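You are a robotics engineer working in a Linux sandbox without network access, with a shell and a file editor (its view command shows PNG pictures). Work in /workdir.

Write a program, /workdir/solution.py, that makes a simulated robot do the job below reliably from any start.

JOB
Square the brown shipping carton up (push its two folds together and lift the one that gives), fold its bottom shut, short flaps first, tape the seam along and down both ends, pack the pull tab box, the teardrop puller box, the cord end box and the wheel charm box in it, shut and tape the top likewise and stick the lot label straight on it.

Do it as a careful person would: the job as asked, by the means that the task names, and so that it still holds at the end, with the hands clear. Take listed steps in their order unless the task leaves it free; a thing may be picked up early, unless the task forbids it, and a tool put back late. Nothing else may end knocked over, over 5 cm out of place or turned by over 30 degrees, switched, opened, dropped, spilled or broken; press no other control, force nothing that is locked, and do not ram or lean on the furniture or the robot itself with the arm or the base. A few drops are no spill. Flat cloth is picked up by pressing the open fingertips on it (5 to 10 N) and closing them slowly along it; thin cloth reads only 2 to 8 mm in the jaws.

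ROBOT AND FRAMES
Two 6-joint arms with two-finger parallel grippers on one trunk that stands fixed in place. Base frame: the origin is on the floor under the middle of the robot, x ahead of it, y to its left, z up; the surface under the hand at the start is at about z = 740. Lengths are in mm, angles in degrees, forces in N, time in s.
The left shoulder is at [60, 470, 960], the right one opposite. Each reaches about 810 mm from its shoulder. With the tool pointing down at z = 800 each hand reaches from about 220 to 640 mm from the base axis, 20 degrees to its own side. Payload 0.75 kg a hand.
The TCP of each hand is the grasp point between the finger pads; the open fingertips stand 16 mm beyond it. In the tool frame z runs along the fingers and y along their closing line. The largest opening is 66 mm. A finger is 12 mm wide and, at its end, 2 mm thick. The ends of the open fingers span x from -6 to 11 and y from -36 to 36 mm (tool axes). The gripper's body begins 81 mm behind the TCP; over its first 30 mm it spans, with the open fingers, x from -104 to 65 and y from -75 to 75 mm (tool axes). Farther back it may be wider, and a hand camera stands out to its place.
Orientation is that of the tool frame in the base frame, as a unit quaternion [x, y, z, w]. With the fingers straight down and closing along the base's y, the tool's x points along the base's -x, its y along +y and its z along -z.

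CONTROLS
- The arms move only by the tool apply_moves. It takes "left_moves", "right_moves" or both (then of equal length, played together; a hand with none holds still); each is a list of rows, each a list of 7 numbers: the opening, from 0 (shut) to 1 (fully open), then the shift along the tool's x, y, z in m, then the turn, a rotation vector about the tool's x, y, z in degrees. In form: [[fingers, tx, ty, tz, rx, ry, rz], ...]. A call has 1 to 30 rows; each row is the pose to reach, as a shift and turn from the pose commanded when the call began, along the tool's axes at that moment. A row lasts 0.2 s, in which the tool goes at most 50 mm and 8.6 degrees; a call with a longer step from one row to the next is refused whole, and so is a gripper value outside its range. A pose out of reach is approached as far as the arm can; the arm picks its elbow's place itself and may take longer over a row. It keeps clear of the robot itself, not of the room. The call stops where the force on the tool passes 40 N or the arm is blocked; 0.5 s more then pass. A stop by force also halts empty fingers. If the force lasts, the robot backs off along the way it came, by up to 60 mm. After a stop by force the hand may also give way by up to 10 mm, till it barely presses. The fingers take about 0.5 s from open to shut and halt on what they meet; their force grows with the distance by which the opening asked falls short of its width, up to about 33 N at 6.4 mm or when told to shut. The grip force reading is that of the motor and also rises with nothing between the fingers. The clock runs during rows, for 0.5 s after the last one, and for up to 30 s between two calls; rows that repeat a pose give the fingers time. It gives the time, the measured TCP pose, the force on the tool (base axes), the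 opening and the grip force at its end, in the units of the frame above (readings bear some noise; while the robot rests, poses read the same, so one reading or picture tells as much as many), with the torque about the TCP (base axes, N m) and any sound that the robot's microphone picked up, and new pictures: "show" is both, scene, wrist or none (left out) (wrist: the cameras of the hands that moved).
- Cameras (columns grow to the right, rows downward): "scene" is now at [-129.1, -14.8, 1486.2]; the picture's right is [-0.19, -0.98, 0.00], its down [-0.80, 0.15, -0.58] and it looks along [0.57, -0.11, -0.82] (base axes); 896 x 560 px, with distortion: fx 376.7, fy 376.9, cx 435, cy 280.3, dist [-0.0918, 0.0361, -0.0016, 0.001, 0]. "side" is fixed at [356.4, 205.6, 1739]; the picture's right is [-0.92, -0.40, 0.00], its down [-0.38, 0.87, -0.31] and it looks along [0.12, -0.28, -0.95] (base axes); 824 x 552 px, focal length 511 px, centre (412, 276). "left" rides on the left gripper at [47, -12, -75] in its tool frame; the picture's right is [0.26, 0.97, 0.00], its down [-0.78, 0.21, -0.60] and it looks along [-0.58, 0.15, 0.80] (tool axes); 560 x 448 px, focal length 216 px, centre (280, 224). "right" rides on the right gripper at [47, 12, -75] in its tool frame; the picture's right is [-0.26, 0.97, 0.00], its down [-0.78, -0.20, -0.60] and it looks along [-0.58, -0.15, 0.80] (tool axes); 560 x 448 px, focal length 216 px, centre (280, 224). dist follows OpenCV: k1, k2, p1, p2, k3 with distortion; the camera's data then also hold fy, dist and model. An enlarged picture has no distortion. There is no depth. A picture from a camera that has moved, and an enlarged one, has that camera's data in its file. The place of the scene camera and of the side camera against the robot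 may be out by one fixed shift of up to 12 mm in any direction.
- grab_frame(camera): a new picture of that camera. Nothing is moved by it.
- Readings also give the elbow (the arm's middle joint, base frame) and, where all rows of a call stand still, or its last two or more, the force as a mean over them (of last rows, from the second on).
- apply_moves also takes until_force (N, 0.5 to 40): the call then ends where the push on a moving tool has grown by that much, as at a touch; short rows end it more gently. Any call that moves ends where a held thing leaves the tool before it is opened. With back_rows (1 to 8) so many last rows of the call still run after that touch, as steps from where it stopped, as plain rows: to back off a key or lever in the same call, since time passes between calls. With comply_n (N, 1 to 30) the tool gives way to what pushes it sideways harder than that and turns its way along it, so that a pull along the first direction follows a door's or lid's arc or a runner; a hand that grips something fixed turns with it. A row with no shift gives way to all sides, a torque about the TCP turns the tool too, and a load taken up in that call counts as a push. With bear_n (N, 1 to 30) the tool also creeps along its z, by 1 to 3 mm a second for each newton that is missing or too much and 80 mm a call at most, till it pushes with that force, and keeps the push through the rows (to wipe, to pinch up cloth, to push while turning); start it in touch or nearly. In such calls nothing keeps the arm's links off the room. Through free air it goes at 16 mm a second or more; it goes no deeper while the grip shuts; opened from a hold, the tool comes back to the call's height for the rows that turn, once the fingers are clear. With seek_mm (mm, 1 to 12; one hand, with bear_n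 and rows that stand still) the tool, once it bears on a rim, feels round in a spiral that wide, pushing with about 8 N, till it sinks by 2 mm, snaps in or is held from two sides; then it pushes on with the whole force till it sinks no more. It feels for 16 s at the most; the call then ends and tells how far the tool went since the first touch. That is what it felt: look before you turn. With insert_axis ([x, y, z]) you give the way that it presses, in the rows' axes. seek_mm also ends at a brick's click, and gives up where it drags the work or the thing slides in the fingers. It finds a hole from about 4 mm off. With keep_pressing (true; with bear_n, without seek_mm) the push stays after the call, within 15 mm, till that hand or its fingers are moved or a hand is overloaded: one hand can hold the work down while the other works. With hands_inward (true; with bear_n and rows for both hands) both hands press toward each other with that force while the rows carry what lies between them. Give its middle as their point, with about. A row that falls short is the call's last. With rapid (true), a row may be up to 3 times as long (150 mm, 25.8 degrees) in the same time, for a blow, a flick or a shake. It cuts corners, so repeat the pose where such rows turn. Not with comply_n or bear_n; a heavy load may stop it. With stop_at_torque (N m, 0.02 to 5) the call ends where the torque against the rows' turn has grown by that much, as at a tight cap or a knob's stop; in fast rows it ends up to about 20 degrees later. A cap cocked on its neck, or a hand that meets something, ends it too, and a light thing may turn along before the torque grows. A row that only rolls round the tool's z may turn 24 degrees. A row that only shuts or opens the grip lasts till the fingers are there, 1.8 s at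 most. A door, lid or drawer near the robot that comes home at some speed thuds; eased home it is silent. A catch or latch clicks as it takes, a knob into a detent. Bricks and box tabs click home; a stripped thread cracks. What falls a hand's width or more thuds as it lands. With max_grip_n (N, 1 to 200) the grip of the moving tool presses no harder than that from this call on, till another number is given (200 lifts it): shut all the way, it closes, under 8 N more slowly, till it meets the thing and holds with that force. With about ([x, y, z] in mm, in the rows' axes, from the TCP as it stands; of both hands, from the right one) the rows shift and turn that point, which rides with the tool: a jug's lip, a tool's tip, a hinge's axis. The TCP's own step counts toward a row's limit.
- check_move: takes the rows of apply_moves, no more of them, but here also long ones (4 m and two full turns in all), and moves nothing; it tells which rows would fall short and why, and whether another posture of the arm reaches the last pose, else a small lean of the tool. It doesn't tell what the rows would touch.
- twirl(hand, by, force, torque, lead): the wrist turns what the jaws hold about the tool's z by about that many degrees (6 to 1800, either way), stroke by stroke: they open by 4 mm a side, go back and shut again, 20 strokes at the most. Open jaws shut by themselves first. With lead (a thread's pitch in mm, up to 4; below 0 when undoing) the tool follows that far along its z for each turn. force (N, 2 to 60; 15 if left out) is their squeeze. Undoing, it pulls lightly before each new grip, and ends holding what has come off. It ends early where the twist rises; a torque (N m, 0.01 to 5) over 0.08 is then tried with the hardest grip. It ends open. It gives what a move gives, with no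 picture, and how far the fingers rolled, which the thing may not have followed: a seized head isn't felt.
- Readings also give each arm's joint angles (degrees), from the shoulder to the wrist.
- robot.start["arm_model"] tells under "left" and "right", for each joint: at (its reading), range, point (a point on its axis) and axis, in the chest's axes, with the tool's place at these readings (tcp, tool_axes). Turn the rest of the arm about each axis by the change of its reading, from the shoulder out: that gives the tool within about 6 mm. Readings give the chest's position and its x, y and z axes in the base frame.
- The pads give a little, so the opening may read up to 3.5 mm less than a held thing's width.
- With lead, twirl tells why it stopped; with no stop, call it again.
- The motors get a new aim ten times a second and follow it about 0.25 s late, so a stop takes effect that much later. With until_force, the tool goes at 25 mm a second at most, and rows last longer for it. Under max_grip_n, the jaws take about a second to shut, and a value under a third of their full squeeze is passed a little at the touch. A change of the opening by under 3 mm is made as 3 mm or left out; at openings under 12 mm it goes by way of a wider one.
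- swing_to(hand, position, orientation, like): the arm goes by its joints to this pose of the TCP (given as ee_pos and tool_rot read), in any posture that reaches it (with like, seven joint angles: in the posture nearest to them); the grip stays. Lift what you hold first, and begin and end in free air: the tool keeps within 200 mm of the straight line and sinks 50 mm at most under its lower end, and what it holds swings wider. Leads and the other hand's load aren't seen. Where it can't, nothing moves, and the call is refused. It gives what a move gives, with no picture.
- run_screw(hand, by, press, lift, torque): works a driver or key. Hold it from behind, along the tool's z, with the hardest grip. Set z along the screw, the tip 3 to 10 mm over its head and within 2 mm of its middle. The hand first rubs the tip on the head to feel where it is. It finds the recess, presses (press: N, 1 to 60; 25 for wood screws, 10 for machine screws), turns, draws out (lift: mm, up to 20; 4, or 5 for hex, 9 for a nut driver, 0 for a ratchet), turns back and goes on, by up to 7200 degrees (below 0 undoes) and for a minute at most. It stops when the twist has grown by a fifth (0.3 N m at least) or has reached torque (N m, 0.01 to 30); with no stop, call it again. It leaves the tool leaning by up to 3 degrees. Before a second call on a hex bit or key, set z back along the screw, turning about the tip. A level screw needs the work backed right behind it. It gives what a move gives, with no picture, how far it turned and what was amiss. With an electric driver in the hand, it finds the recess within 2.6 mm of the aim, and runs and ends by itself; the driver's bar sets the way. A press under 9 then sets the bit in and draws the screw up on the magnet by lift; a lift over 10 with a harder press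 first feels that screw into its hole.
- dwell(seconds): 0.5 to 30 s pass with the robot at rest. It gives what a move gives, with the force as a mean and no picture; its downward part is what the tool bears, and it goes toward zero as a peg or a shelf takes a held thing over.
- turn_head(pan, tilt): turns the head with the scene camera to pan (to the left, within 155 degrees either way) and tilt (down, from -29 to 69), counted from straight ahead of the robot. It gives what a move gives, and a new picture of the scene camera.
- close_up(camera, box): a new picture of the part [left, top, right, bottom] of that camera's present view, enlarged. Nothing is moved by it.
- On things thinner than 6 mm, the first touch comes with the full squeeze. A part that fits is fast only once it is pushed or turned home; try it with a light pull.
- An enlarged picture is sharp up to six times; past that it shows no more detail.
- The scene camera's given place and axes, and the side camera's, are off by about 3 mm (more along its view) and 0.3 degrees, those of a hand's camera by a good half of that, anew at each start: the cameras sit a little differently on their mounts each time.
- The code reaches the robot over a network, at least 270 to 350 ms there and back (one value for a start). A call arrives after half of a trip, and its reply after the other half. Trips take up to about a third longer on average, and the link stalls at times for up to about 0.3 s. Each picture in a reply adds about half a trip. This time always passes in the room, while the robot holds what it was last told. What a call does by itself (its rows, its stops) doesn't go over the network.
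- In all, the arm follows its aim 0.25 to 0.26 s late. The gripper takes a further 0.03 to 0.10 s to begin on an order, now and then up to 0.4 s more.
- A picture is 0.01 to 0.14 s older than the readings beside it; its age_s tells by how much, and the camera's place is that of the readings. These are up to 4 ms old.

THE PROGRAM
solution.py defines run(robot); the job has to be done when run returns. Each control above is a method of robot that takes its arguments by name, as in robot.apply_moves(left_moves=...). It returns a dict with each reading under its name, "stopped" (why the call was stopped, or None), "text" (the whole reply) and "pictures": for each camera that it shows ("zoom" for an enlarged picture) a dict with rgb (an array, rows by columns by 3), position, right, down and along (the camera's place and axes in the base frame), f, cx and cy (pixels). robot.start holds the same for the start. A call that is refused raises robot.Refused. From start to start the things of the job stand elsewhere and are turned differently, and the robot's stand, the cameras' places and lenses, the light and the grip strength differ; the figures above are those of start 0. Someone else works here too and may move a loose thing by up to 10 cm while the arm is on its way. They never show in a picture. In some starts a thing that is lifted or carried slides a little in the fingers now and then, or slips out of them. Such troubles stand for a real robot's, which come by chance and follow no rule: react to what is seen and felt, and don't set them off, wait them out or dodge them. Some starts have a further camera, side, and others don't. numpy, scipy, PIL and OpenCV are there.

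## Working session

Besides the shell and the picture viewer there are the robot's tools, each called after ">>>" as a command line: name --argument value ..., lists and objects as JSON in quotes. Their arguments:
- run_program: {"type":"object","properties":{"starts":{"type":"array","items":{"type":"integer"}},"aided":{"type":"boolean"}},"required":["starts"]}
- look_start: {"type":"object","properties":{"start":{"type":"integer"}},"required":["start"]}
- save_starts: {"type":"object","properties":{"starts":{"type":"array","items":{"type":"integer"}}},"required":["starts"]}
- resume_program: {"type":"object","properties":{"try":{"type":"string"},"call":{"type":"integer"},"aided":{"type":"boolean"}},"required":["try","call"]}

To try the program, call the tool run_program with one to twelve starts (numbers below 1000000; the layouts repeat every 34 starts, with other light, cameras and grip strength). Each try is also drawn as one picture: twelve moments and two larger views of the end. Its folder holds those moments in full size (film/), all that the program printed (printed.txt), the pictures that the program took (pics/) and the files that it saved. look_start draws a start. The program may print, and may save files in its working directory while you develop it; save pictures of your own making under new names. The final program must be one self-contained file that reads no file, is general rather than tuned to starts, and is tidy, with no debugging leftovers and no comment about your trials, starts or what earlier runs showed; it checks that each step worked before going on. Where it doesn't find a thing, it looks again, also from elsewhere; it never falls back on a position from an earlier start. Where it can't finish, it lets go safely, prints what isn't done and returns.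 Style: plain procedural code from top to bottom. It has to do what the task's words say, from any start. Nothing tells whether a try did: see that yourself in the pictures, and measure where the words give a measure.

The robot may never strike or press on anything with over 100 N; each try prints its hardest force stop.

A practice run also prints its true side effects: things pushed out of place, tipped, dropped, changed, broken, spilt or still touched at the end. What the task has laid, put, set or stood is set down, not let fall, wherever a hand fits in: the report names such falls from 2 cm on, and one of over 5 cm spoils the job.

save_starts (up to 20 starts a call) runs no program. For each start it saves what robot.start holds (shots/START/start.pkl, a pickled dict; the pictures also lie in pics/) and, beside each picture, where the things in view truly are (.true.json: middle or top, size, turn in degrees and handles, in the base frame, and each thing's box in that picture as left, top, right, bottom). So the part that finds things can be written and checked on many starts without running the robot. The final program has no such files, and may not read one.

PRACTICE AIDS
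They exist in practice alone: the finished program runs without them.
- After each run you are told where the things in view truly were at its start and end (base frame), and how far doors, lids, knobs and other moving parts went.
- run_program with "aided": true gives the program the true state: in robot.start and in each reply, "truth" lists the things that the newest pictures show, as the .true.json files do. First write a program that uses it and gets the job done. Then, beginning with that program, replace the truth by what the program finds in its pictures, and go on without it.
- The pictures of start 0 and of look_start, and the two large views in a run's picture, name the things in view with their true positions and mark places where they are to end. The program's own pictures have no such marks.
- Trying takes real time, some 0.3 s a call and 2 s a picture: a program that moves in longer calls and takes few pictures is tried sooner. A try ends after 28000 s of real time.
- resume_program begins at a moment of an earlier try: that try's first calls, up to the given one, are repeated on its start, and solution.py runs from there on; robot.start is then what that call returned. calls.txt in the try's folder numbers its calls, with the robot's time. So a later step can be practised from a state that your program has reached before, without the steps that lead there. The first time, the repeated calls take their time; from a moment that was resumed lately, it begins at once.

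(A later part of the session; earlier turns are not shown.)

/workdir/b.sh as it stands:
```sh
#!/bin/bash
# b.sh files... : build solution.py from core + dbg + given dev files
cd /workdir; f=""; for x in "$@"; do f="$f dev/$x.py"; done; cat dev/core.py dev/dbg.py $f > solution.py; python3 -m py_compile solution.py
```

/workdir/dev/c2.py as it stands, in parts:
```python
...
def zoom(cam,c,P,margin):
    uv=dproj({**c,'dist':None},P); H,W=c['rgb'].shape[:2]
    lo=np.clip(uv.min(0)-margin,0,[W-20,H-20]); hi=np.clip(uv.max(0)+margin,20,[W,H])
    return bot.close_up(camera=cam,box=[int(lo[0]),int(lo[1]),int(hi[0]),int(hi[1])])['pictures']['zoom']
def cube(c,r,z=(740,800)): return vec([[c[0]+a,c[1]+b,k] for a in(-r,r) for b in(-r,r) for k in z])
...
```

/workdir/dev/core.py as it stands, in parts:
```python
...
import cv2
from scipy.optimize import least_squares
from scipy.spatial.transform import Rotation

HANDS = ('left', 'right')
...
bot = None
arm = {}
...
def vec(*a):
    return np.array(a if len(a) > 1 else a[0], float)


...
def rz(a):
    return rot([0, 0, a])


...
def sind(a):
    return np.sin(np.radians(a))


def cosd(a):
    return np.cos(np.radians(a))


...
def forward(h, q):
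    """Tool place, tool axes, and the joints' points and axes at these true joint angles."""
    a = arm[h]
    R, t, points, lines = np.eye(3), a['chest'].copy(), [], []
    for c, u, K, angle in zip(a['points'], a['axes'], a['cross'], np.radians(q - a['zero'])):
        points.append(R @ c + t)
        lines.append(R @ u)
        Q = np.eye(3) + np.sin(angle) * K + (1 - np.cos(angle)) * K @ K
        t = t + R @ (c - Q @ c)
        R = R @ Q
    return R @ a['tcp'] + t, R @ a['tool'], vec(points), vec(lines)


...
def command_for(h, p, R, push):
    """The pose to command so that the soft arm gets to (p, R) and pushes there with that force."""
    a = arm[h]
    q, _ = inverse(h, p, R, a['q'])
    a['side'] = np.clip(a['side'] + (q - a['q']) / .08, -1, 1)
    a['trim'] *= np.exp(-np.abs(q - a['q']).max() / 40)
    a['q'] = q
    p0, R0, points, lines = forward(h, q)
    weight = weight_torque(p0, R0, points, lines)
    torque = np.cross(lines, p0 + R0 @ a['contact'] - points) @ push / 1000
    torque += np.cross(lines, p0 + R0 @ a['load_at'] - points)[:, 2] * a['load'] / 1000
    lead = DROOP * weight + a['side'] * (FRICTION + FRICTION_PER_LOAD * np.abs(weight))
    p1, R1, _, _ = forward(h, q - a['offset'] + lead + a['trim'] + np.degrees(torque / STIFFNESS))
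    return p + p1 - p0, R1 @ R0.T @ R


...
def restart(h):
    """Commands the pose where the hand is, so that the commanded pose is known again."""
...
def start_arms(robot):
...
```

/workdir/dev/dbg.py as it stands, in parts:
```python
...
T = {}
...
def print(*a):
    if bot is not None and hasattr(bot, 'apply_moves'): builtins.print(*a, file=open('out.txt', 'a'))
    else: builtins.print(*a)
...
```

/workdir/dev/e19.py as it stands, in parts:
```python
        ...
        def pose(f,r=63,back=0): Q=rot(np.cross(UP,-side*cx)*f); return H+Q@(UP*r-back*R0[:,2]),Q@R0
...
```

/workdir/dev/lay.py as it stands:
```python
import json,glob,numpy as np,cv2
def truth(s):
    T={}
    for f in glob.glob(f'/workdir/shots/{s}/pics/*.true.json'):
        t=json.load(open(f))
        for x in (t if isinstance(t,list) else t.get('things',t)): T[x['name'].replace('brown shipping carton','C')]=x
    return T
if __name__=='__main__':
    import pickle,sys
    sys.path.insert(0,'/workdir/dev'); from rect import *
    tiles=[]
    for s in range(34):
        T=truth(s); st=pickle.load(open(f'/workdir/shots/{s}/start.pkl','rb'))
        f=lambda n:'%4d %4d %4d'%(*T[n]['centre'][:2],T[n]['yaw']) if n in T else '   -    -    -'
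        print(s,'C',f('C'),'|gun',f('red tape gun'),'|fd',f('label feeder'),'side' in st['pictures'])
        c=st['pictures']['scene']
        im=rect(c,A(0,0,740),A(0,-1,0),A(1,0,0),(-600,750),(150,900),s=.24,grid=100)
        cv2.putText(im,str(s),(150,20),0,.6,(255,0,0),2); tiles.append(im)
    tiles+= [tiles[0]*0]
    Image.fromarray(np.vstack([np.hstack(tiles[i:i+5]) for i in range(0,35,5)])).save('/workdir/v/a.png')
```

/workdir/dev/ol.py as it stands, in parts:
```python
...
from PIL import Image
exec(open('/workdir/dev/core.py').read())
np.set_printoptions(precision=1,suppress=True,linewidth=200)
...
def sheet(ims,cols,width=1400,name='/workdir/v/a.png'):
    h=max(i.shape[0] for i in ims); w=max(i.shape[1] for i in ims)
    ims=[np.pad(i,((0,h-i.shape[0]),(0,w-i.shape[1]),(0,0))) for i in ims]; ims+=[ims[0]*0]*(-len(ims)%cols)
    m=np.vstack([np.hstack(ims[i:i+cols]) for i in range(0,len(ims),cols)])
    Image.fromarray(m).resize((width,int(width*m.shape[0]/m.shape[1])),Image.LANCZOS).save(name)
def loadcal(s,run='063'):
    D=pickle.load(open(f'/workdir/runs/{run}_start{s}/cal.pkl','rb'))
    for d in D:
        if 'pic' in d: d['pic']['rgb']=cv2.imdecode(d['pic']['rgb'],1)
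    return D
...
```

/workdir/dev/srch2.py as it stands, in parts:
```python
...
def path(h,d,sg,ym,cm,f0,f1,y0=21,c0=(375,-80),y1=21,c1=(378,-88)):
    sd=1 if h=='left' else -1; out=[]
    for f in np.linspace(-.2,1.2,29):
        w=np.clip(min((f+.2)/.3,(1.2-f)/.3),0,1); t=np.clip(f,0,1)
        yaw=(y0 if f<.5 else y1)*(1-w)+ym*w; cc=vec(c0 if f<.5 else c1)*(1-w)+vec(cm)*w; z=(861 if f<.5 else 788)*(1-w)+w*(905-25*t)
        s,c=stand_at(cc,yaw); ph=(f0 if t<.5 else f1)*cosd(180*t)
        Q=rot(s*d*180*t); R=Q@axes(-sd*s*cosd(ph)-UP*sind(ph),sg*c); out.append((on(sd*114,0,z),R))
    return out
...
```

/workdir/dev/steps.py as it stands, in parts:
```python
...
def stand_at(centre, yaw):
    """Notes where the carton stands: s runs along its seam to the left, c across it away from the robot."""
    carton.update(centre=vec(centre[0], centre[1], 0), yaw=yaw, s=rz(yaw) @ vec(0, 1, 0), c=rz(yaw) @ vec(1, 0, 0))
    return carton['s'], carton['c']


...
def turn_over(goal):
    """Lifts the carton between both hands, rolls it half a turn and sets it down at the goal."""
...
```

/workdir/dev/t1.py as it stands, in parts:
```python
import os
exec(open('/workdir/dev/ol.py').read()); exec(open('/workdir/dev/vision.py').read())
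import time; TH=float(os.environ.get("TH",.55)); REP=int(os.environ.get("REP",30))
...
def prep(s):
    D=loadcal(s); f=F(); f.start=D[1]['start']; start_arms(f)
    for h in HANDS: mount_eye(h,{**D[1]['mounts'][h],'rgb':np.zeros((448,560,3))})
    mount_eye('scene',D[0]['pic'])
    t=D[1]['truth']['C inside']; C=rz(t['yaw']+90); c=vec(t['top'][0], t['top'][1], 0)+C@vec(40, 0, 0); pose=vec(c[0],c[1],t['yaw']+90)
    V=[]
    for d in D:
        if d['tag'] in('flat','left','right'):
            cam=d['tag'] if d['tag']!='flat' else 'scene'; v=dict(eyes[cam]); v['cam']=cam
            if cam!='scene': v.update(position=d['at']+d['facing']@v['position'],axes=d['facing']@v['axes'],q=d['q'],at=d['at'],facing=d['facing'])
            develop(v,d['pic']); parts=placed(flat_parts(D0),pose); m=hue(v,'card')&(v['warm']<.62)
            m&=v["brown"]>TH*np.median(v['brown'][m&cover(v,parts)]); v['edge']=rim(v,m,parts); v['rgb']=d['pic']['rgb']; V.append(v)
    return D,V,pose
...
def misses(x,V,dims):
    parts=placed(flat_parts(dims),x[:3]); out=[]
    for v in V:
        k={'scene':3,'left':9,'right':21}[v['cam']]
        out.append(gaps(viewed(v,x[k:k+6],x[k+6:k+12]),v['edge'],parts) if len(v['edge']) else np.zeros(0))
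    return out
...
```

View /workdir/v/a.png

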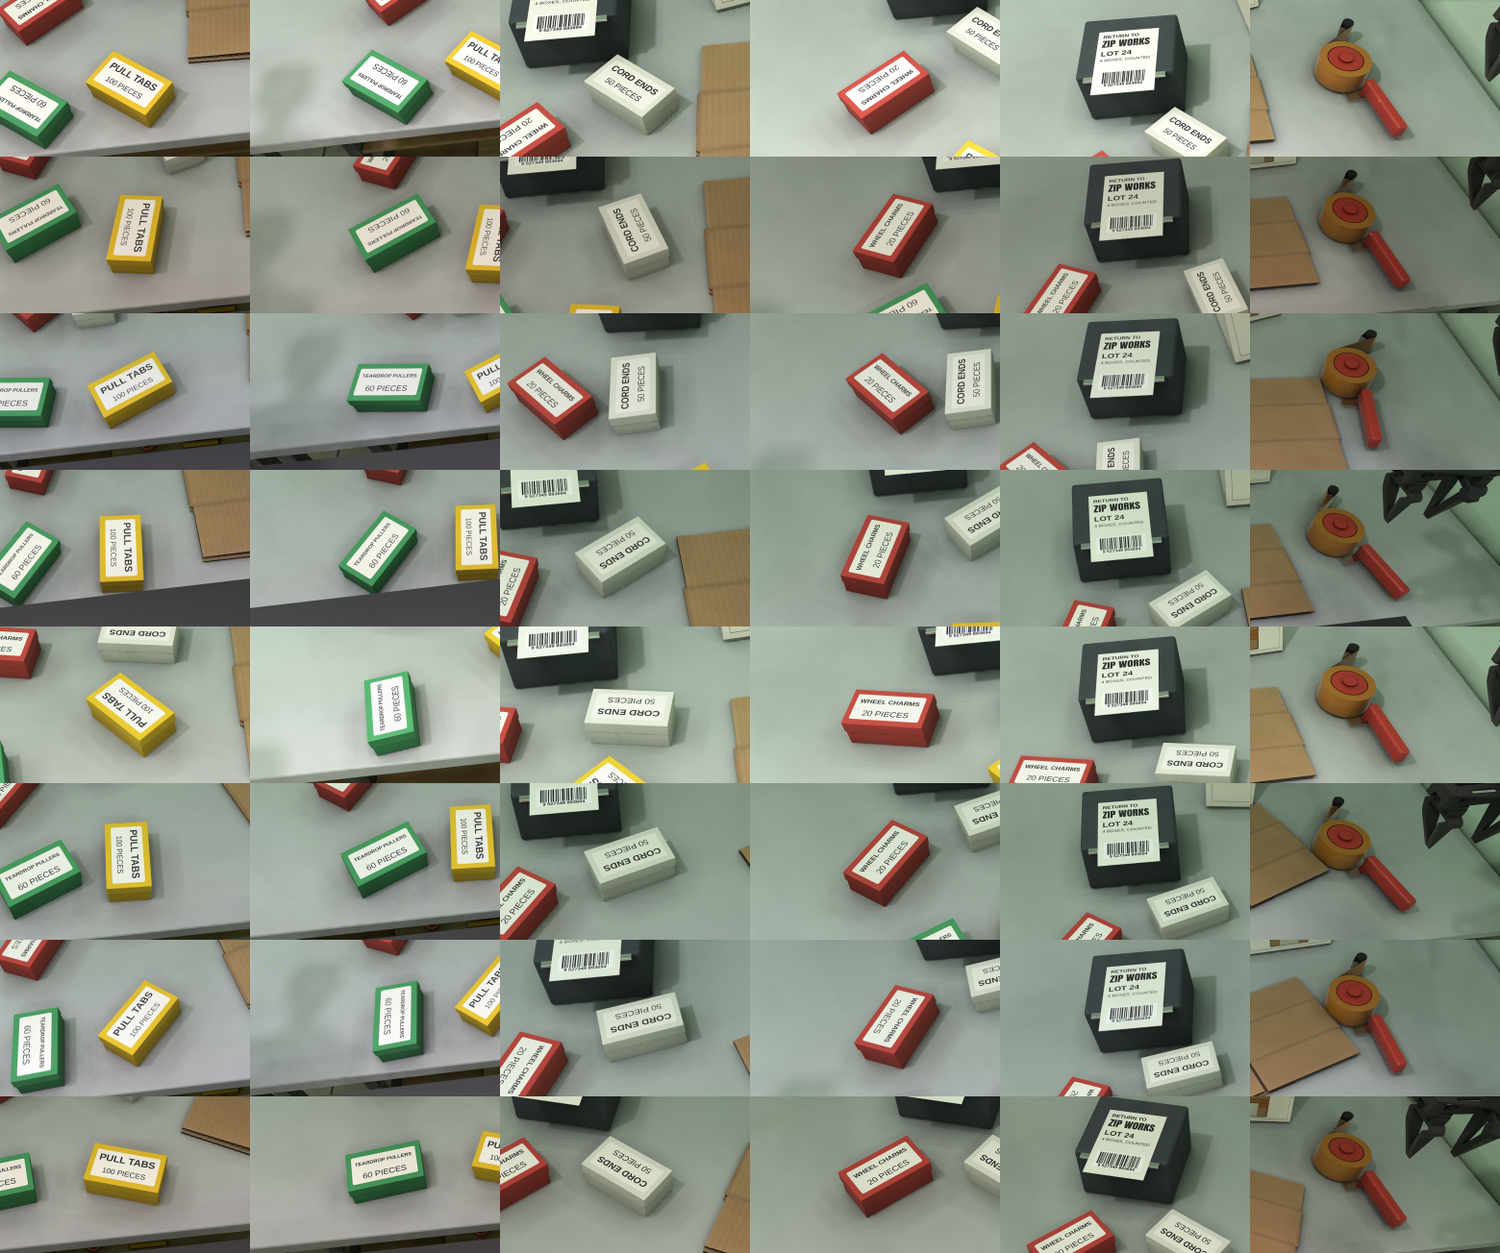

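```bash
cd /workdir; python3 dev/lay.py 2>&1 | cut -c1-80
```

```text
0 C    -    -    - |gun    -    -    - |fd  671   85  -95 True
1 C  424 -117  -65 |gun    -    -    - |fd  679  125  -78 True
2 C  468 -109  -87 |gun    -    -    - |fd  617  105  -74 True
3 C  470  -90  -90 |gun    -    -    - |fd  680  165  -90 True
4 C  439 -120  -91 |gun    -    -    - |fd  613  167  -90 True
5 C  339 -191  -52 |gun    -    -    - |fd  580  115  -90 True
6 C  370 -240  -90 |gun    -    -    - |fd  580   15  -90 True
7 C  398 -152  -88 |gun    -    -    - |fd  601  102  -77 True
8 C  405 -196  -58 |gun    -    -    - |fd  630   71  -87 True
9 C  414  -77  -72 |gun    -    -    - |fd  630  215  -90 True
10 C    -    -    - |gun    -    -    - |fd    -    -    - True
11 C    -    -    - |gun    -    -    - |fd  663   79  -81 True
12 C    -    -    - |gun    -    -    - |fd    -    -    - True
13 C  470  -90  -90 |gun    -    -    - |fd    -    -    - True
14 C  470 -140  -90 |gun    -    -    - |fd  680  115  -90 True
15 C  509 -138  -89 |gun    -    -    - |fd  730  158  -89 True
16 C  470 -140  -90 |gun    -    -    - |fd  680  115  -90 True
17 C    -    -    - |gun    -    -    - |fd  624  162  -79 True
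18 C  427 -208  -84 |gun    -    -    - |fd  622   25  -82 True
19 C    -    -    - |gun    -    -    - |fd  627   37  -90 True
20 C  449 -268  -70 |gun    -    -    - |fd    -    -    - True
21 C  433 -234 -118 |gun    -    -    - |fd  630   50 -108 True
22 C  429 -127  -73 |gun    -    -    - |fd  673   97  -91 True
23 C  384 -215  -90 |gun    -    -    - |fd  630   65  -90 True
24 C    -    -    - |gun    -    -    - |fd  626  171  -98 True
25 C  409 -194  -82 |gun    -    -    - |fd  629   77  -96 True
26 C  470 -140  -90 |gun    -    -    - |fd  680  115  -90 True
27 C  413 -130  -95 |gun    -    -    - |fd  620  172  -93 True
28 C  471 -109  -63 |gun    -    -    - |fd  664   68 -107 True
29 C    -    -    - |gun    -    -    - |fd  680  215  -90 True
30 C  435 -147 -108 |gun    -    -    - |fd  625  167  -85 True
31 C  412 -223  -83 |gun    -    -    - |fd  630   65  -90 True
32 C  436 -245  -68 |gun    -    -    - |fd  618   49  -84 True
33 C    -    -    - |gun    -    -    - |fd  648  100  -94 True
```

View /workdir/v/a.png

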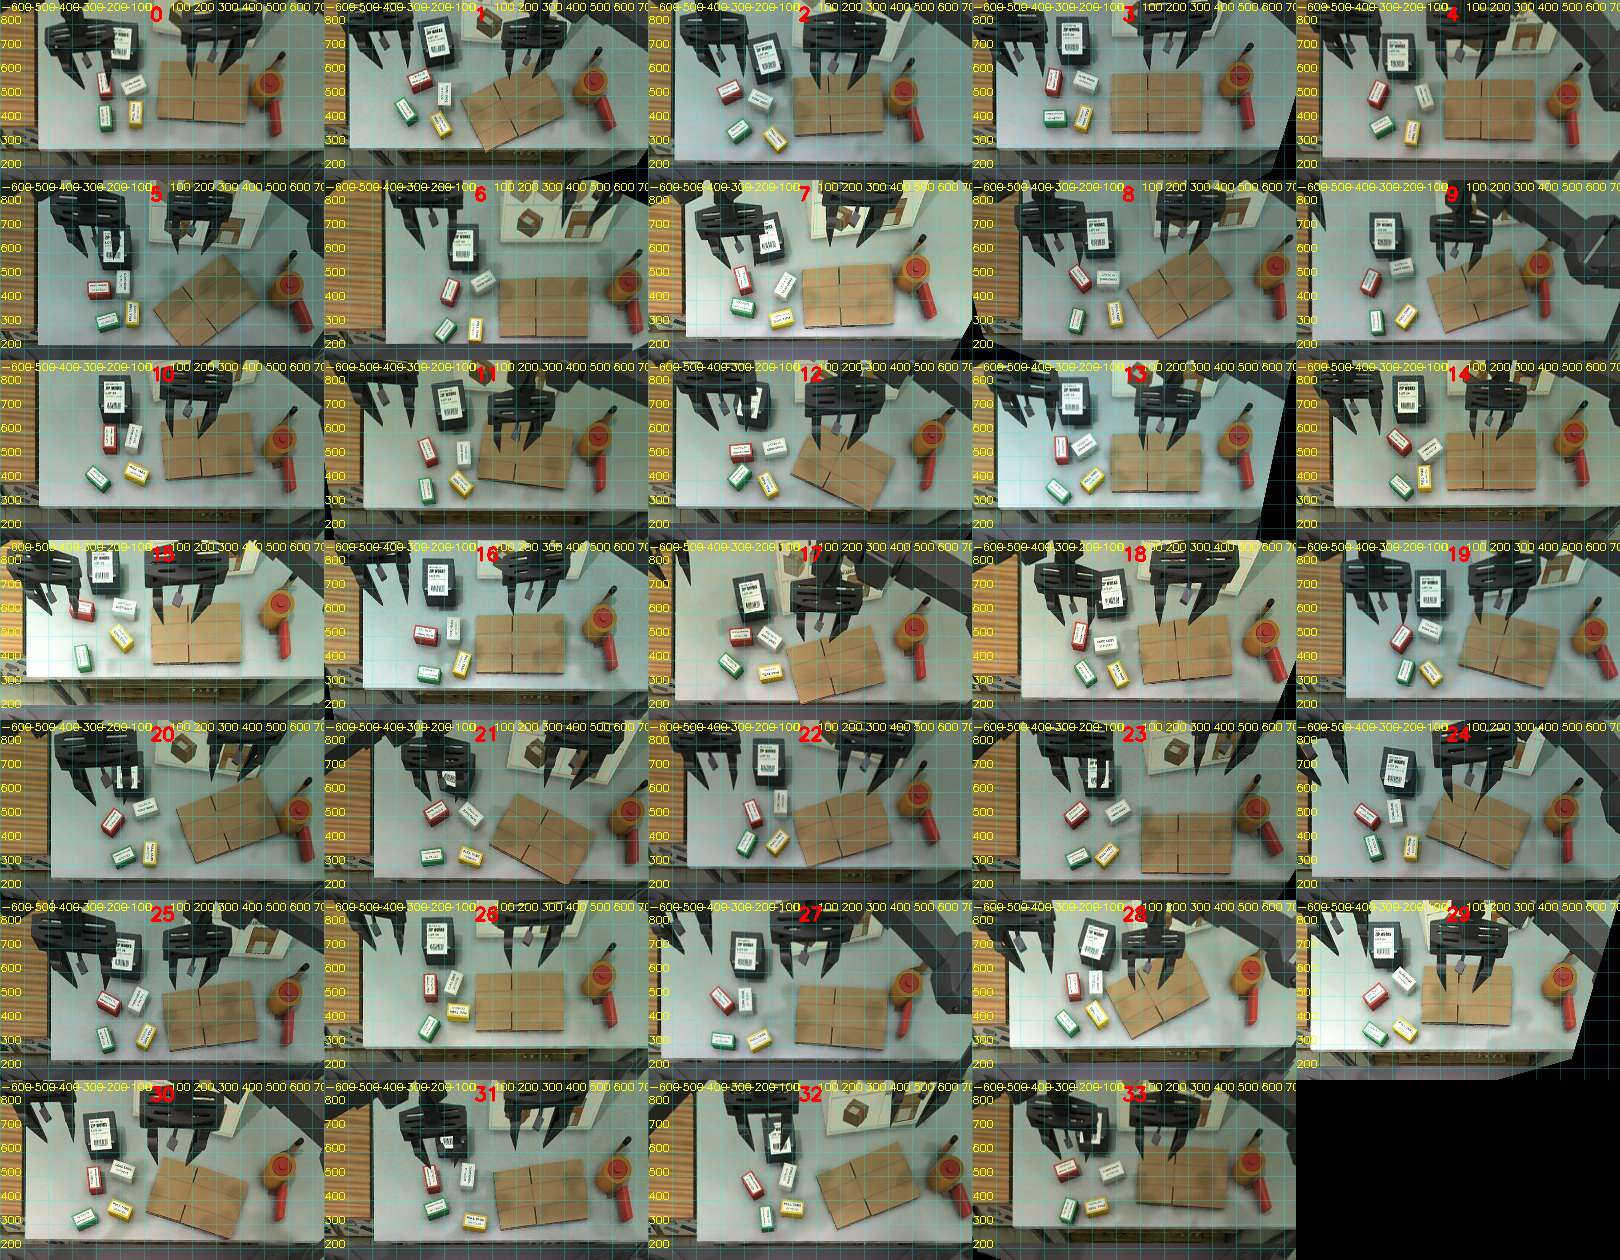

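```bash
cd /workdir; cp dev/vision.py dev/vision0.py; sed -i 's#dev/vision.py#dev/vision0.py#' dev/t1.py
python3 - <<'E'
s=open('/workdir/dev/core.py').read()
s=s.replace("from scipy.optimize import least_squares\n","")
s=s.replace("""    return p + p1 - p0, R1 @ R0.T @ R
""","""    return p + p1 - p0, R1 @ R0.T @ R
""")
s=s.replace("R, t, points, lines = np.eye(3), a['chest'].copy(), [], []","R, t, points, lines = np.eye(3), a['chest'].copy(), [], []")
open('/workdir/dev/core.py','w').write(s)
E
cat > dev/vision.py <<'E'


# ---------------------------------------------------------------- pictures

eyes = {}


def mount_eye(camera, picture):
    """Notes a camera's lens and its place: on its hand, or in the base frame for the scene camera."""
    p, R = arm[camera]['read'] if camera in arm else (np.zeros(3), np.eye(3))
    eyes[camera] = dict(camera=camera, position=R.T @ (vec(picture['position']) - p), f=picture['f'],
                        axes=R.T @ np.column_stack([picture[k] for k in ('right', 'down', 'along')]),
                        centre=vec(picture['cx'], picture['cy']), size=vec(picture['rgb'].shape[1::-1]))


def project(view, points):
    local = (vec(points) - view['position']) @ view['axes']
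    return local[:, :2] / np.maximum(local[:, 2:], 20) * view['f'] + view['centre']


def cast(view, pixels, z):
    """Where the lines of sight through these pixels meet the level z."""
    rays = np.column_stack([(pixels - view['centre']) / view['f'], np.ones(len(pixels))]) @ view['axes'].T
    return view['position'] + rays * ((z - view['position'][2]) / np.minimum(rays[:, 2], -.01))[:, None]


def look(camera, points, margin=25):
    """An enlarged picture round these points (margin in mm), with its hues and the camera's true pose."""
    view = dict(eyes[camera])
    if camera in arm:
        p, R = arm[camera]['at'], arm[camera]['facing']
        view.update(position=p + R @ view['position'], axes=R @ view['axes'])
    pixels = project(view, points)
    margin *= view['f'] / np.linalg.norm(np.mean(points, 0) - view['position'])
    box = np.r_[np.clip(pixels.min(0) - margin, 0, view['size'] - 40), np.clip(pixels.max(0) + margin, 40, view['size'])]
    return develop(view, bot.close_up(camera=camera, box=[int(v) for v in box])['pictures']['zoom'])


def develop(view, picture):
    rgb = cv2.GaussianBlur(picture['rgb'].astype(np.float32), (0, 0), 1) + 4
    r, g, b = np.moveaxis(rgb, 2, 0)
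    view.update(f=picture['f'], centre=vec(picture['cx'], picture['cy']), red=np.log(r / g), warm=np.log(g / b),
                light=rgb.mean(2), brown=r - b, white=np.log(b))
    return view


def hue(view, name):
    """The pixels that show card (taped or not), or one of the plain colours."""
    red, warm, light = view['red'], view['warm'], view['light']
    return {'card': (red > .04) & (red < .6) & (warm > .2) & (red < warm + .05) & (light > 35),
            'orange': (red > .2) & (warm > .62) & (red < warm - .2),
            'yellow': (red > -.08) & (red < .27) & (warm > .72),
            'green': (red < -.4) & (warm > .2),
            'red': (red > .55) & (warm < .5),
            'grey': (np.abs(red + .07) < .1) & (np.abs(warm - .07) < .13) & (light > 60)}[name]


def morph(mask, how, size):
    return cv2.morphologyEx(mask.astype(np.uint8), how, cv2.getStructuringElement(cv2.MORPH_ELLIPSE, (int(size) | 1,) * 2)) > 0


def block(xs, ys, zs):
    return vec([(x, y, z) for x in xs for y in ys for z in zs])


def disc(x, y, radius, zs):
    return vec([(x + radius * cosd(a), y + radius * sind(a), z) for a in range(0, 360, 15) for z in zs])


def at(pose, points):
    """Points shifted and turned by a pose (x, y, yaw)."""
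    return vec(points) @ rz(pose[2]).T + [pose[0], pose[1], 0]


def placed(pose, parts):
    return [at(pose, part) for part in parts]


def cover(view, parts):
    """The pixels that these convex parts would cover."""
    mask = np.zeros(view['light'].shape, np.uint8)
    for part in parts:
        cv2.fillConvexPoly(mask, cv2.convexHull(np.clip(project(view, part), -5000, 5000).astype(np.int32)), 1)
    return mask > 0


def outlines(mask, least=150):
    """The outlines of a mask's patches, largest first."""
    tidy = morph(morph(mask, cv2.MORPH_OPEN, 3), cv2.MORPH_CLOSE, 5)
    found = cv2.findContours(tidy.astype(np.uint8), cv2.RETR_EXTERNAL, cv2.CHAIN_APPROX_NONE)[0]
    return [c[:, 0] for c in sorted(found, key=cv2.contourArea, reverse=True) if cv2.contourArea(c) > least]


def patches(view, mask, z):
    """The mask's patches as rectangles on the level z: (x, y, yaw of the long side, length, width)."""
    found = []
    for line in outlines(mask):
        centre, sides, yaw = cv2.minAreaRect(cast(view, line + .5, z)[:, :2].astype(np.float32))
        found.append(vec(*centre, yaw + 90 * (sides[0] < sides[1]), max(sides), min(sides)))
    return found


def rim(view, mask, parts):
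    """Edge pixels of the mask's patches that lie mostly on these parts, without those next to the dark robot."""
    expected = cover(view, parts)
    found = [np.zeros((0, 2), int)]
    if (mask & expected).sum() > 200:
        hidden = morph(~mask & (view['light'] < .62 * np.median(view['light'][mask & expected])), cv2.MORPH_OPEN, 13)
        hidden = morph(hidden, cv2.MORPH_DILATE, 11)
        hidden[:3], hidden[-3:], hidden[:, :3], hidden[:, -3:] = True, True, True, True
        for line in outlines(mask):
            patch = cv2.fillPoly(np.zeros(mask.shape, np.uint8), [line], 1) > 0
            if (patch & expected).sum() > .35 * min(patch.sum(), expected.sum()):
                found.append(line[~hidden[line[:, 1], line[:, 0]]])
    return np.vstack(found)[::4] + .5


def gaps(view, edge, parts):
    """How far (about in mm) each edge pixel lies outside the silhouette of these convex parts."""
    each = []
    for part in parts:
        pixels = project(view, part)
        hull = pixels[cv2.convexHull(pixels.astype(np.float32), returnPoints=False)[:, 0]]
        normal = (np.roll(hull, -1, 0) - hull)[:, ::-1] * [1, -1]
        normal /= np.linalg.norm(normal, axis=1, keepdims=True) + 1e-9
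        each.append((edge @ normal.T - (hull * normal).sum(1)).max(1))
    return (np.min(each, 0) + .5) * np.linalg.norm(parts[0][0] - view['position']) / view['f']


def fit(misses, guess, spread, scales=(20, 12, 12, 8, 6, 4, 3, 2, 2, 1.5, 1, 1, 1, 1)):
    """Least squares that heeds outliers less and less, and stays within about spread of the guess."""
    x, spread = vec(guess), vec(spread)
    for scale in scales:
        r = misses(x)
        J = np.column_stack([(misses(x + d) - r) * 1000 for d in np.eye(len(x)) / 1000])
        weight = .12 / (scale ** 2 + r ** 2)
        x = x - np.linalg.solve(J.T @ (J * weight[:, None]) + np.diag(spread ** -2), J.T @ (weight * r) + (x - guess) / spread ** 2)
    return x


def overhead(view, image, pose, z, radius, scale):
    """The image as seen from above on the level z: a square round the pose, with its columns along the pose's x."""
    lens = vec([view['f'], 0, view['centre'][0] - .5], [0, view['f'], view['centre'][1] - .5], [0, 0, 1])
    plane = np.column_stack([scale * rz(pose[2])[:, :2], at(pose, [-radius, -radius, z]) - view['position']])
    return cv2.warpPerspective(image.astype(np.float32), lens @ view['axes'].T @ plane, (int(2 * radius / scale) + 1,) * 2,
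                               flags=cv2.INTER_LINEAR | cv2.WARP_INVERSE_MAP, borderMode=cv2.BORDER_REPLICATE)


def bright_rectangle(view, image, size, z, near, reach, scale, yaws):
    """The pose within reach at which a level rectangle is brighter than its surroundings on all four sides, and how clearly."""
    soft = cv2.GaussianBlur(image.astype(np.float32), (0, 0), max(scale, 1) * view['f'] / np.linalg.norm(vec(*near[:2], z) - view['position']))
    a, b = np.round(vec(size) / 2 / scale).astype(int)
    rim_width = max(a, b) + 2
    radius = reach + rim_width * scale
    best = None, -1
    for yaw in yaws:
        dy, dx = np.gradient(overhead(view, soft, (*near[:2], yaw), z, radius, scale), scale)
        steep = np.hypot(dx, dy) + .02 / scale
        ends, sides = cv2.blur(dx / steep, (1, 2 * b - 3)), cv2.blur(dy / steep, (2 * a - 3, 1))
        edges = vec([np.roll(ends, a, 1), -np.roll(ends, -a, 1), np.roll(sides, b, 0), -np.roll(sides, -b, 0)])
        score = (edges.min(0) + edges.mean(0) / 2)[rim_width:-rim_width, rim_width:-rim_width] / 1.5
        j, i = np.unravel_index(score.argmax(), score.shape)
        if score[j, i] > best[1]:
            best = vec(*at((*near[:2], yaw), [i * scale - reach, j * scale - reach, 0])[:2], yaw), score[j, i]
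    return best
E
cat > /tmp/a.py <<'E'
exec(open('/workdir/dev/ol.py').read()); exec(open('/workdir/dev/vision.py').read())
import time
class F: pass
BOX={'pull tab box':'yellow','teardrop puller box':'green','cord end box':None,'wheel charm box':'red'}
ims=[]
for s in (29,4,27,6,15,20,9,21):
    DD=loadcal(s); D={d['tag']:d for d in DD}; f=F(); f.start=D['truth']['start']; start_arms(f); mount_eye('scene',D['scene']['pic']); T=D['truth']['truth']
    big=develop(dict(eyes['scene']),D['table']['pic']); out=[]
    for n,h in BOX.items():
        v=develop(dict(eyes['scene']),D[n]['pic'])
        im=lambda v:v['white'] if h is None else -1.*hue(v,h)
        if h:
            ls=[]
            for size in ((76,38),(78,40),(80,42),(78,42),(80,40),(82,44)):
                ls.append(bright_rectangle(v,im(v),size,774,T[n]['centre'],15,.5,T[n]['yaw']+np.arange(-2,3))[1])
            if s==29: print(np.round(ls,2).tolist())
        size=(78,40) if h else (90,52); t0=time.time()
        p,sc=bright_rectangle(big,im(big),size,774,(450,150),330,2,range(0,180,4))
        q,sc2=bright_rectangle(v,im(v),size,774,p,8,.5,p[2]+np.arange(-6,7))
        out.append(f"{n[0]} {sc:.2f} {sc2:.2f} {q[:2]-T[n]['centre'][:2]} {(q[2]-T[n]['yaw']+90)%180-90:.0f}")
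    n='lot label'; v=develop(dict(eyes['scene']),D[n]['pic'])
    p,sc=bright_rectangle(big,big['white'],(114,76),815,(600,120),250,2,range(-40,41,4)); q,sc2=bright_rectangle(v,v['white'],(114,76),815,p,8,.5,p[2]+np.arange(-5,5.1,.5))
    print(s,*out,f"L {sc:.2f} {sc2:.2f} {q[:2]-T[n]['centre'][:2]} {q[2]-T[n]['yaw']-90}",'%.1fs'%(time.time()-t0),sep=' | ')
    ims.append(np.dstack([overhead(big,x,(450,-50,-90),740,620,3)[::-1][110:310] for x in (hue(big,'grey')*255,big['light'],big['light'])]).astype(np.uint8))
sheet(ims,4,1600)
E
python3 /tmp/a.py
```

```text
[0.87, 0.83, 0.53, 0.56, 0.78, 0.17]
[0.87, 0.82, 0.48, 0.51, 0.78, 0.15]
[0.87, 0.83, 0.6, 0.63, 0.76, 0.16]
29 | p 0.23 0.81 [-11.6   4.4] 0 | t 0.39 0.80 [-11.9   3.4] 0 | c 0.84 0.77 [-14.2   3.9] 0 | w 0.25 0.83 [-13.3   3.2] 0 | L 0.90 0.87 [-16.5   3. ] 0.0 | 0.8s
4 | p 0.26 0.86 [ 3.5 -4.9] -1 | t 0.37 0.87 [ 5.2 -4.8] -1 | c 0.82 0.74 [ 3.9 -5.8] 0 | w 0.28 0.84 [ 6.2 -5.5] -2 | L 0.89 0.85 [ 6.5 -6.5] 0.0 | 0.8s
27 | p 0.66 0.86 [3.3 2.7] 0 | t 0.89 0.86 [3.7 2.6] -1 | c 0.81 0.74 [3.3 2.9] 0 | w 0.25 0.84 [4.4 3.1] 0 | L 0.88 0.87 [4.9 2.7] 0.0 | 0.8s
6 | p 0.30 0.85 [-4.7  2.7] 0 | t 0.91 0.86 [-5.2  1.9] 0 | c 0.81 0.72 [-5.7  3. ] 0 | w 0.25 0.84 [-5.6  2.2] 0 | L 0.89 0.88 [-5.  3.] 0.0 | 0.8s
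15 | p 0.17 0.85 [-6.6 -1.9] 1 | t 0.26 0.84 [-7.3 -1.3] 0 | c 0.80 0.73 [-8.  -1.2] 1 | w 0.18 0.86 [-7.8 -1.3] 0 | L 0.88 0.87 [-6.5 -1. ] 0.0 | 0.5s
20 | p 0.51 0.85 [ 4.1 -5.5] 0 | t 0.92 0.86 [ 4.6 -4.8] -1 | c 0.84 0.77 [ 4.  -5.7] 0 | w 0.29 0.80 [ 5.  -5.2] 2 | L 0.89 0.85 [ 5.5 -6. ] -0.5 | 0.6s
9 | p 0.33 0.84 [-5.5 -6.7] -1 | t 0.30 0.85 [-5.7 -7.5] 0 | c 0.83 0.77 [-6.6 -6.8] 1 | w 0.18 0.86 [-6.6 -6.8] 0 | L 0.89 0.87 [-6. -6.] 0.5 | 0.4s
21 | p 0.92 0.87 [ 4.3 -2.6] 0 | t 0.92 0.86 [ 5.2 -2.1] -1 | c 0.83 0.74 [ 4.9 -3.5] -1 | w 0.84 0.86 [ 6.7 -3.5] -1 | L 0.88 0.84 [ 8.4 -3.7] 0.0 | 0.4s
```

View /workdir/v/a.png

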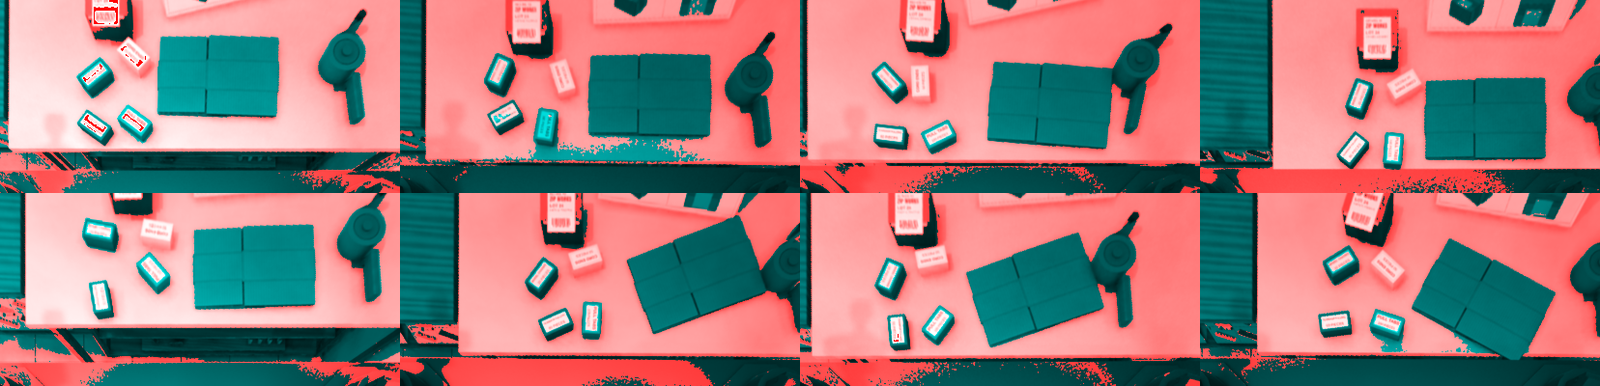

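```bash
cd /workdir; cat > dev/sweep.py <<'E'
"""hand point cloud (tool frame)"""
import numpy as np
def _b(xs,ys,zs,d=8):
    g=lambda a:np.linspace(a[0],a[1],int(abs(a[1]-a[0])/d)+2)
    P=np.array([(x,y,z) for x in g(xs) for y in g(ys) for z in g(zs)]); return P
def cloud(g=1):
    P=[_b((-22,30),(-75,75),(-108,-81)),_b((45,65),(-15,15),(-95,-73)),_b((-104,0),(-22,22),(-140,-100)),_b((-30,30),(-30,30),(-200,-108),15)]
    for z in np.arange(16,-82,-6):
        f=np.clip((16-z)/74,0,1); t=2+min(16-z,60)*.36
        for s in(1,-1): P.append(_b((-3-25*f,8+20*f),(s*33*g,s*(33*g+t)),(z,z)))
    return np.vstack(P)
E
cat > /tmp/e.py <<'E'
LOG=[]
_cf2=command_for
def command_for(h,p,R,push):
    LOG.append((h,p.copy(),R.copy(),arm[h]['g'])); return _cf2(h,p,R,push)
def run(robot):
    start_arms(robot)
    for h in HANDS: restart(h)
    stand_at((378,-88),21); LOG.clear(); turn_over((vec(375,50,0),-2))
    import sys; sys.path.insert(0,'/workdir/dev'); from sweep import cloud
    M=np.full((40,26),999)
    for h,p,R,g in LOG:
        P=cloud(g)@R.T+p; i=((400-P[:,1])/25).astype(int); j=((P[:,0]-100)/20).astype(int); k=(i>=0)&(i<40)&(j>=0)&(j<26)
        np.minimum.at(M,(i[k],j[k]),P[k,2].astype(int))
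    builtins.print('   y\\x',*['%3d'%(100+20*j) for j in range(26)])
    for i in range(40):
        if M[i].min()<830: builtins.print('%6d'%(400-25*i-25),*['%3d'%v if v<830 else '  .' for v in M[i]])
E
cp /tmp/e.py dev/e34.py; ./b.sh vision steps e34; python3 dev/dry.py
```

```text
   y\x 100 120 140 160 180 200 220 240 260 280 300 320 340 360 380 400 420 440 460 480 500 520 540 560 580 600
   375   .   .   .   .   .   .   .   .   .   .   .   .   .   .   . 825 829   .   .   .   .   .   .   .   .   .
   350   .   .   .   .   .   .   .   .   .   .   .   .   .   . 826 820   .   .   .   .   .   .   .   .   .   .
   325   .   .   .   .   .   .   .   .   .   .   . 820 810 805 804 806 809 816   .   .   .   .   .   .   .   .
   300   .   .   .   .   .   .   .   .   .   . 820 814 789 785 783 802 805 801   .   .   .   .   .   .   .   .
   275   .   .   .   .   .   .   .   .   .   . 814 808 781 776 774 801 797 793 815   .   .   .   .   .   .   .
   250   .   .   .   .   .   .   .   .   . 816 810 804 779 773 771 798 794 790 818   .   .   .   .   .   .   .
   225   .   .   .   .   .   .   .   . 817 803 801 801 801 824 823 796 792 819   .   .   .   .   .   .   .   .
   200   .   .   .   .   .   . 817 785 781 787 792 801 817 828 827 798 794 823   .   .   .   .   .   .   .   .
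   175   .   .   .   .   .   . 761 755 747 754 787 815 809   .   . 799 798   .   .   .   .   .   .   .   .   .
   150   .   .   .   .   .   . 759 752 745 744 780 812 806 804   . 801 818   .   .   .   .   .   .   .   .   .
   125   .   .   .   .   .   .   . 751 747 744 779 803 799 804   .   .   .   .   .   .   .   .   .   .   .   .
   100   .   .   .   .   .   .   . 827 811 823 818 803 799 800   .   .   .   .   .   .   .   .   .   .   .   .
    75   .   .   .   .   .   .   . 826 822   .   . 805 801 800   .   .   .   .   .   .   .   .   .   .   .   .
    50   .   .   .   .   .   .   . 828 823 823   .   . 807 805   .   .   .   .   .   .   .   .   .   .   .   .
    25   .   .   .   .   .   .   .   . 829 826   .   . 811 811   .   .   .   .   .   .   .   .   .   .   .   .
     0   .   .   .   .   .   .   .   .   . 829 829   .   .   .   .   .   .   .   .   .   .   .   .   .   .   .
   -75   .   .   .   .   .   .   .   .   .   .   . 819   .   .   . 801   .   .   .   .   .   .   .   .   .   .
  -100   .   .   .   .   .   .   .   .   .   .   . 818   .   . 801 798 822   .   .   .   .   .   .   .   .   .
  -125   .   .   .   .   .   .   .   .   .   . 822 817 829 827 799 794 801   .   .   .   .   .   .   .   .   .
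  -150   .   .   .   .   .   .   .   .   .   . 819 815 825 823 798 794 792   .   .   .   .   .   .   .   .   .
  -175   .   .   .   .   .   .   .   .   . 829 821 813 775 771 800 796 790 798   .   .   .   .   .   .   .   .
  -200   .   .   .   .   .   .   .   .   .   . 821 804 777 774 799 799 793 800 816   .   .   .   .   .   .   .
  -225   .   .   .   .   .   .   .   .   .   .   . 806 801 781 801 805 800 807 804 809   .   .   .   .   .   .
  -250   .   .   .   .   .   .   .   .   .   .   . 811 806 804 801 801 815 825 803 799 820   .   .   .   .   .
  -275   .   .   .   .   .   .   .   .   .   .   . 820 813 808 804 801 808   . 803 799 799 804   .   .   .   .
  -300   .   .   .   .   .   .   .   .   .   .   .   . 820 813 808 801 795 787 808 803 801 804   .   .   .   .
  -325   .   .   .   .   .   .   .   .   .   .   .   .   .   . 813 791 780 754 744 787 814 811   .   .   .   .
  -350   .   .   .   .   .   .   .   .   .   .   .   .   .   .   . 792 753 747 744 749 816   .   .   .   .   .
  -375   .   .   .   .   .   .   .   .   .   .   .   .   .   .   .   . 756 752 749 747 821   .   .   .   .   .
  -400   .   .   .   .   .   .   .   .   .   .   .   .   .   .   .   .   . 760 757 781 829 826   .   .   .   .
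  -425   .   .   .   .   .   .   .   .   .   .   .   .   .   .   .   .   . 821   .   .   .   .   .   .   .   .
dry done
```

```bash
cd /workdir; grep -l "^rest" runs/*/out.txt; for f in $(grep -l "^rest" runs/*/out.txt | tail -3); do echo $f; grep -v "^   lag" $f | cut -c1-170 | tail -42; done 2>/dev/null | tail -60
```

```text
runs/023_start29/out.txt
runs/023_start29/out.txt
 t=9 l aim [371.3 -52.4 770. ] err [-0.1 -1.7  3.8] rot [-0.4 -0.1 -0. ] F [-3.4 11.5  4.6] w 0.0 J [ 72.9  56.6  63.  -53.4  56.4  10.6]
 t=9 r aim [ 474.4 -309.2  770. ] err [-1.  -0.5  1.6] rot [-0.1  0.1  0.1] F [0.7 0.1 4.6] w 65.9
 t=10 l aim [371.3 -52.4 755. ] err [-0.1 -1.6  2.6] rot [-0.4 -0.1 -0.1] F [-4.9 14.9  6.1] w 0.0
 t=10 r aim [ 474.4 -309.2  755. ] err [-1.7 -1.1 -0.6] rot [-0.1  0.2  0. ] F [-1.1 -1.1  4.3] w 65.9
{'left': np.float64(739.2954835276832), 'right': np.float64(737.0865374231558)}
 t=17 l aim [381.3 -52.8 745.8] err [-0.6 -0.7  0.2] rot [-0.2  0.2  0.1] F [-6.1 15.9  5.9] w 0.0
 t=19 l aim [399.3 -53.4 745.8] err [-1.9 -1.5  0.6] rot [-0.1  0.4 -0.1] F [-5.7 16.   4.4] w 0.0
    bw=178 lw=2 | C inside [476.0, -34.0, 818.0] y-92.0 tNone
 t=22 l aim [402.3 -53.5 741.8] err [-1.6 -0.8  0.9] rot [ 0.   0.1 -0.2] F [-7.2 15.8  6.1] w 0.0
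 t=25 l aim [402.3 -53.5 742.1] err [-0.3 -4.9  0.3] rot [-1.8  1.   0.5] F [  7.5 -17.3   5.6] w 0.0
height 3.1407136763961034
50 t=36 r aim [ 481.  -236.5  842.1] err [ 3.2 -2.2  0.6] rot [ 0.3 -0.2 -0.8] F [ 1.6 -1.7 -9.1] w 65.9
    bw=130 lw=50 | C [517.0, -34.0, 742.0] y-92.0 t0 C inside [476.0, -33.0, 819.0] y-92.0 tNone
    bw=168 lw=12 | C [517.0, -34.0, 742.0] y-92.0 t0 C inside [477.0, -33.0, 818.0] y-92.0 tNone
rest 11.7
70 t=47 r aim [ 482.4 -195.5  867.5] err [ 1.8 -1.   1.2] rot [ 0.5 -0.3 -0.6] F [-11.1  -6.8  -1. ] w 65.9
    bw=111 lw=69 | C [516.0, -34.0, 742.0] y-92.0 t1 C inside [476.0, -32.0, 819.0] y-92.0 tNone
    bw=168 lw=12 | C [516.0, -34.0, 742.0] y-92.0 t0 C inside [477.0, -32.0, 819.0] y-92.0 tNone
rest 12.0
90 t=63 r aim [ 484.  -149.3  877.1] err [ 2.  -0.9  0. ] rot [ 0.4  0.1 -0.5] F [-11.7  -9.2  -1.3] w 65.9
    bw=91 lw=89 rw=89 | C [516.0, -34.0, 742.0] y-92.0 t0 C inside [477.0, -32.0, 818.0] y-92.0 tNone
    bw=149 lw=31 rw=31 | C [516.0, -33.0, 742.0] y-92.0 t0 C inside [477.0, -32.0, 819.0] y-92.0 tNone
rest 30.8
110 t=79 r aim [ 485.5 -107.1  871.7] err [ 0.9 -0.2  2.4] rot [ 0.5  0.4 -0.3] F [-12.4  -9.2  -0.4] w 65.9
    bw=74 rw=106 | C [516.0, -33.0, 742.0] y-92.0 t0 C inside [477.0, -32.0, 818.0] y-92.0 tNone
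    bw=127 lw=53 rw=53 | C [516.0, -33.0, 742.0] y-92.0 t0 C inside [477.0, -32.0, 819.0] y-92.0 tNone
rest 52.6
130 t=94 r aim [487.  -64.8 850.7] err [-0.   2.8  3.1] rot [ 0.7  0.2 -0.4] F [-13.1 -11.    2.6] w 65.9
    bw=54 lw=126 rw=126 | C [516.0, -33.0, 742.0] y-92.0 t0 C inside [476.0, -32.0, 819.0] y-92.0 tNone
    bw=111 lw=69 rw=69 | C [516.0, -33.0, 742.0] y-92.0 t0 C inside [476.0, -32.0, 819.0] y-92.0 tNone
rest 69.2
stopped: stopped in row 5 (right hand): the force on the tool passed its limit at 40 N (the readings are from after the stop); the commanded pose is now the measured one
150 t=108 r aim [495.3 -35.7 839.9] err [0. 0. 0.] rot [0. 0. 0.] F [-6.  -5.   1.7] w 65.9
    btf=-2 bw=45 lw=135 rw=135 | C [524.0, -24.0, 742.0] y-90.0 t0 C inside [484.0, -24.0, 818.0] y-90.0 tNone
    bw=90 lw=90 rw=90 | C [529.0, -21.0, 742.0] y-91.0 t0 C inside [490.0, -20.0, 818.0] y-91.0 tNone
rest 90.0
    bw=90 lw=90 rw=90 | C [529.0, -21.0, 742.0] y-91.0 t0 C inside [490.0, -20.0, 818.0] y-91.0 tNone
```

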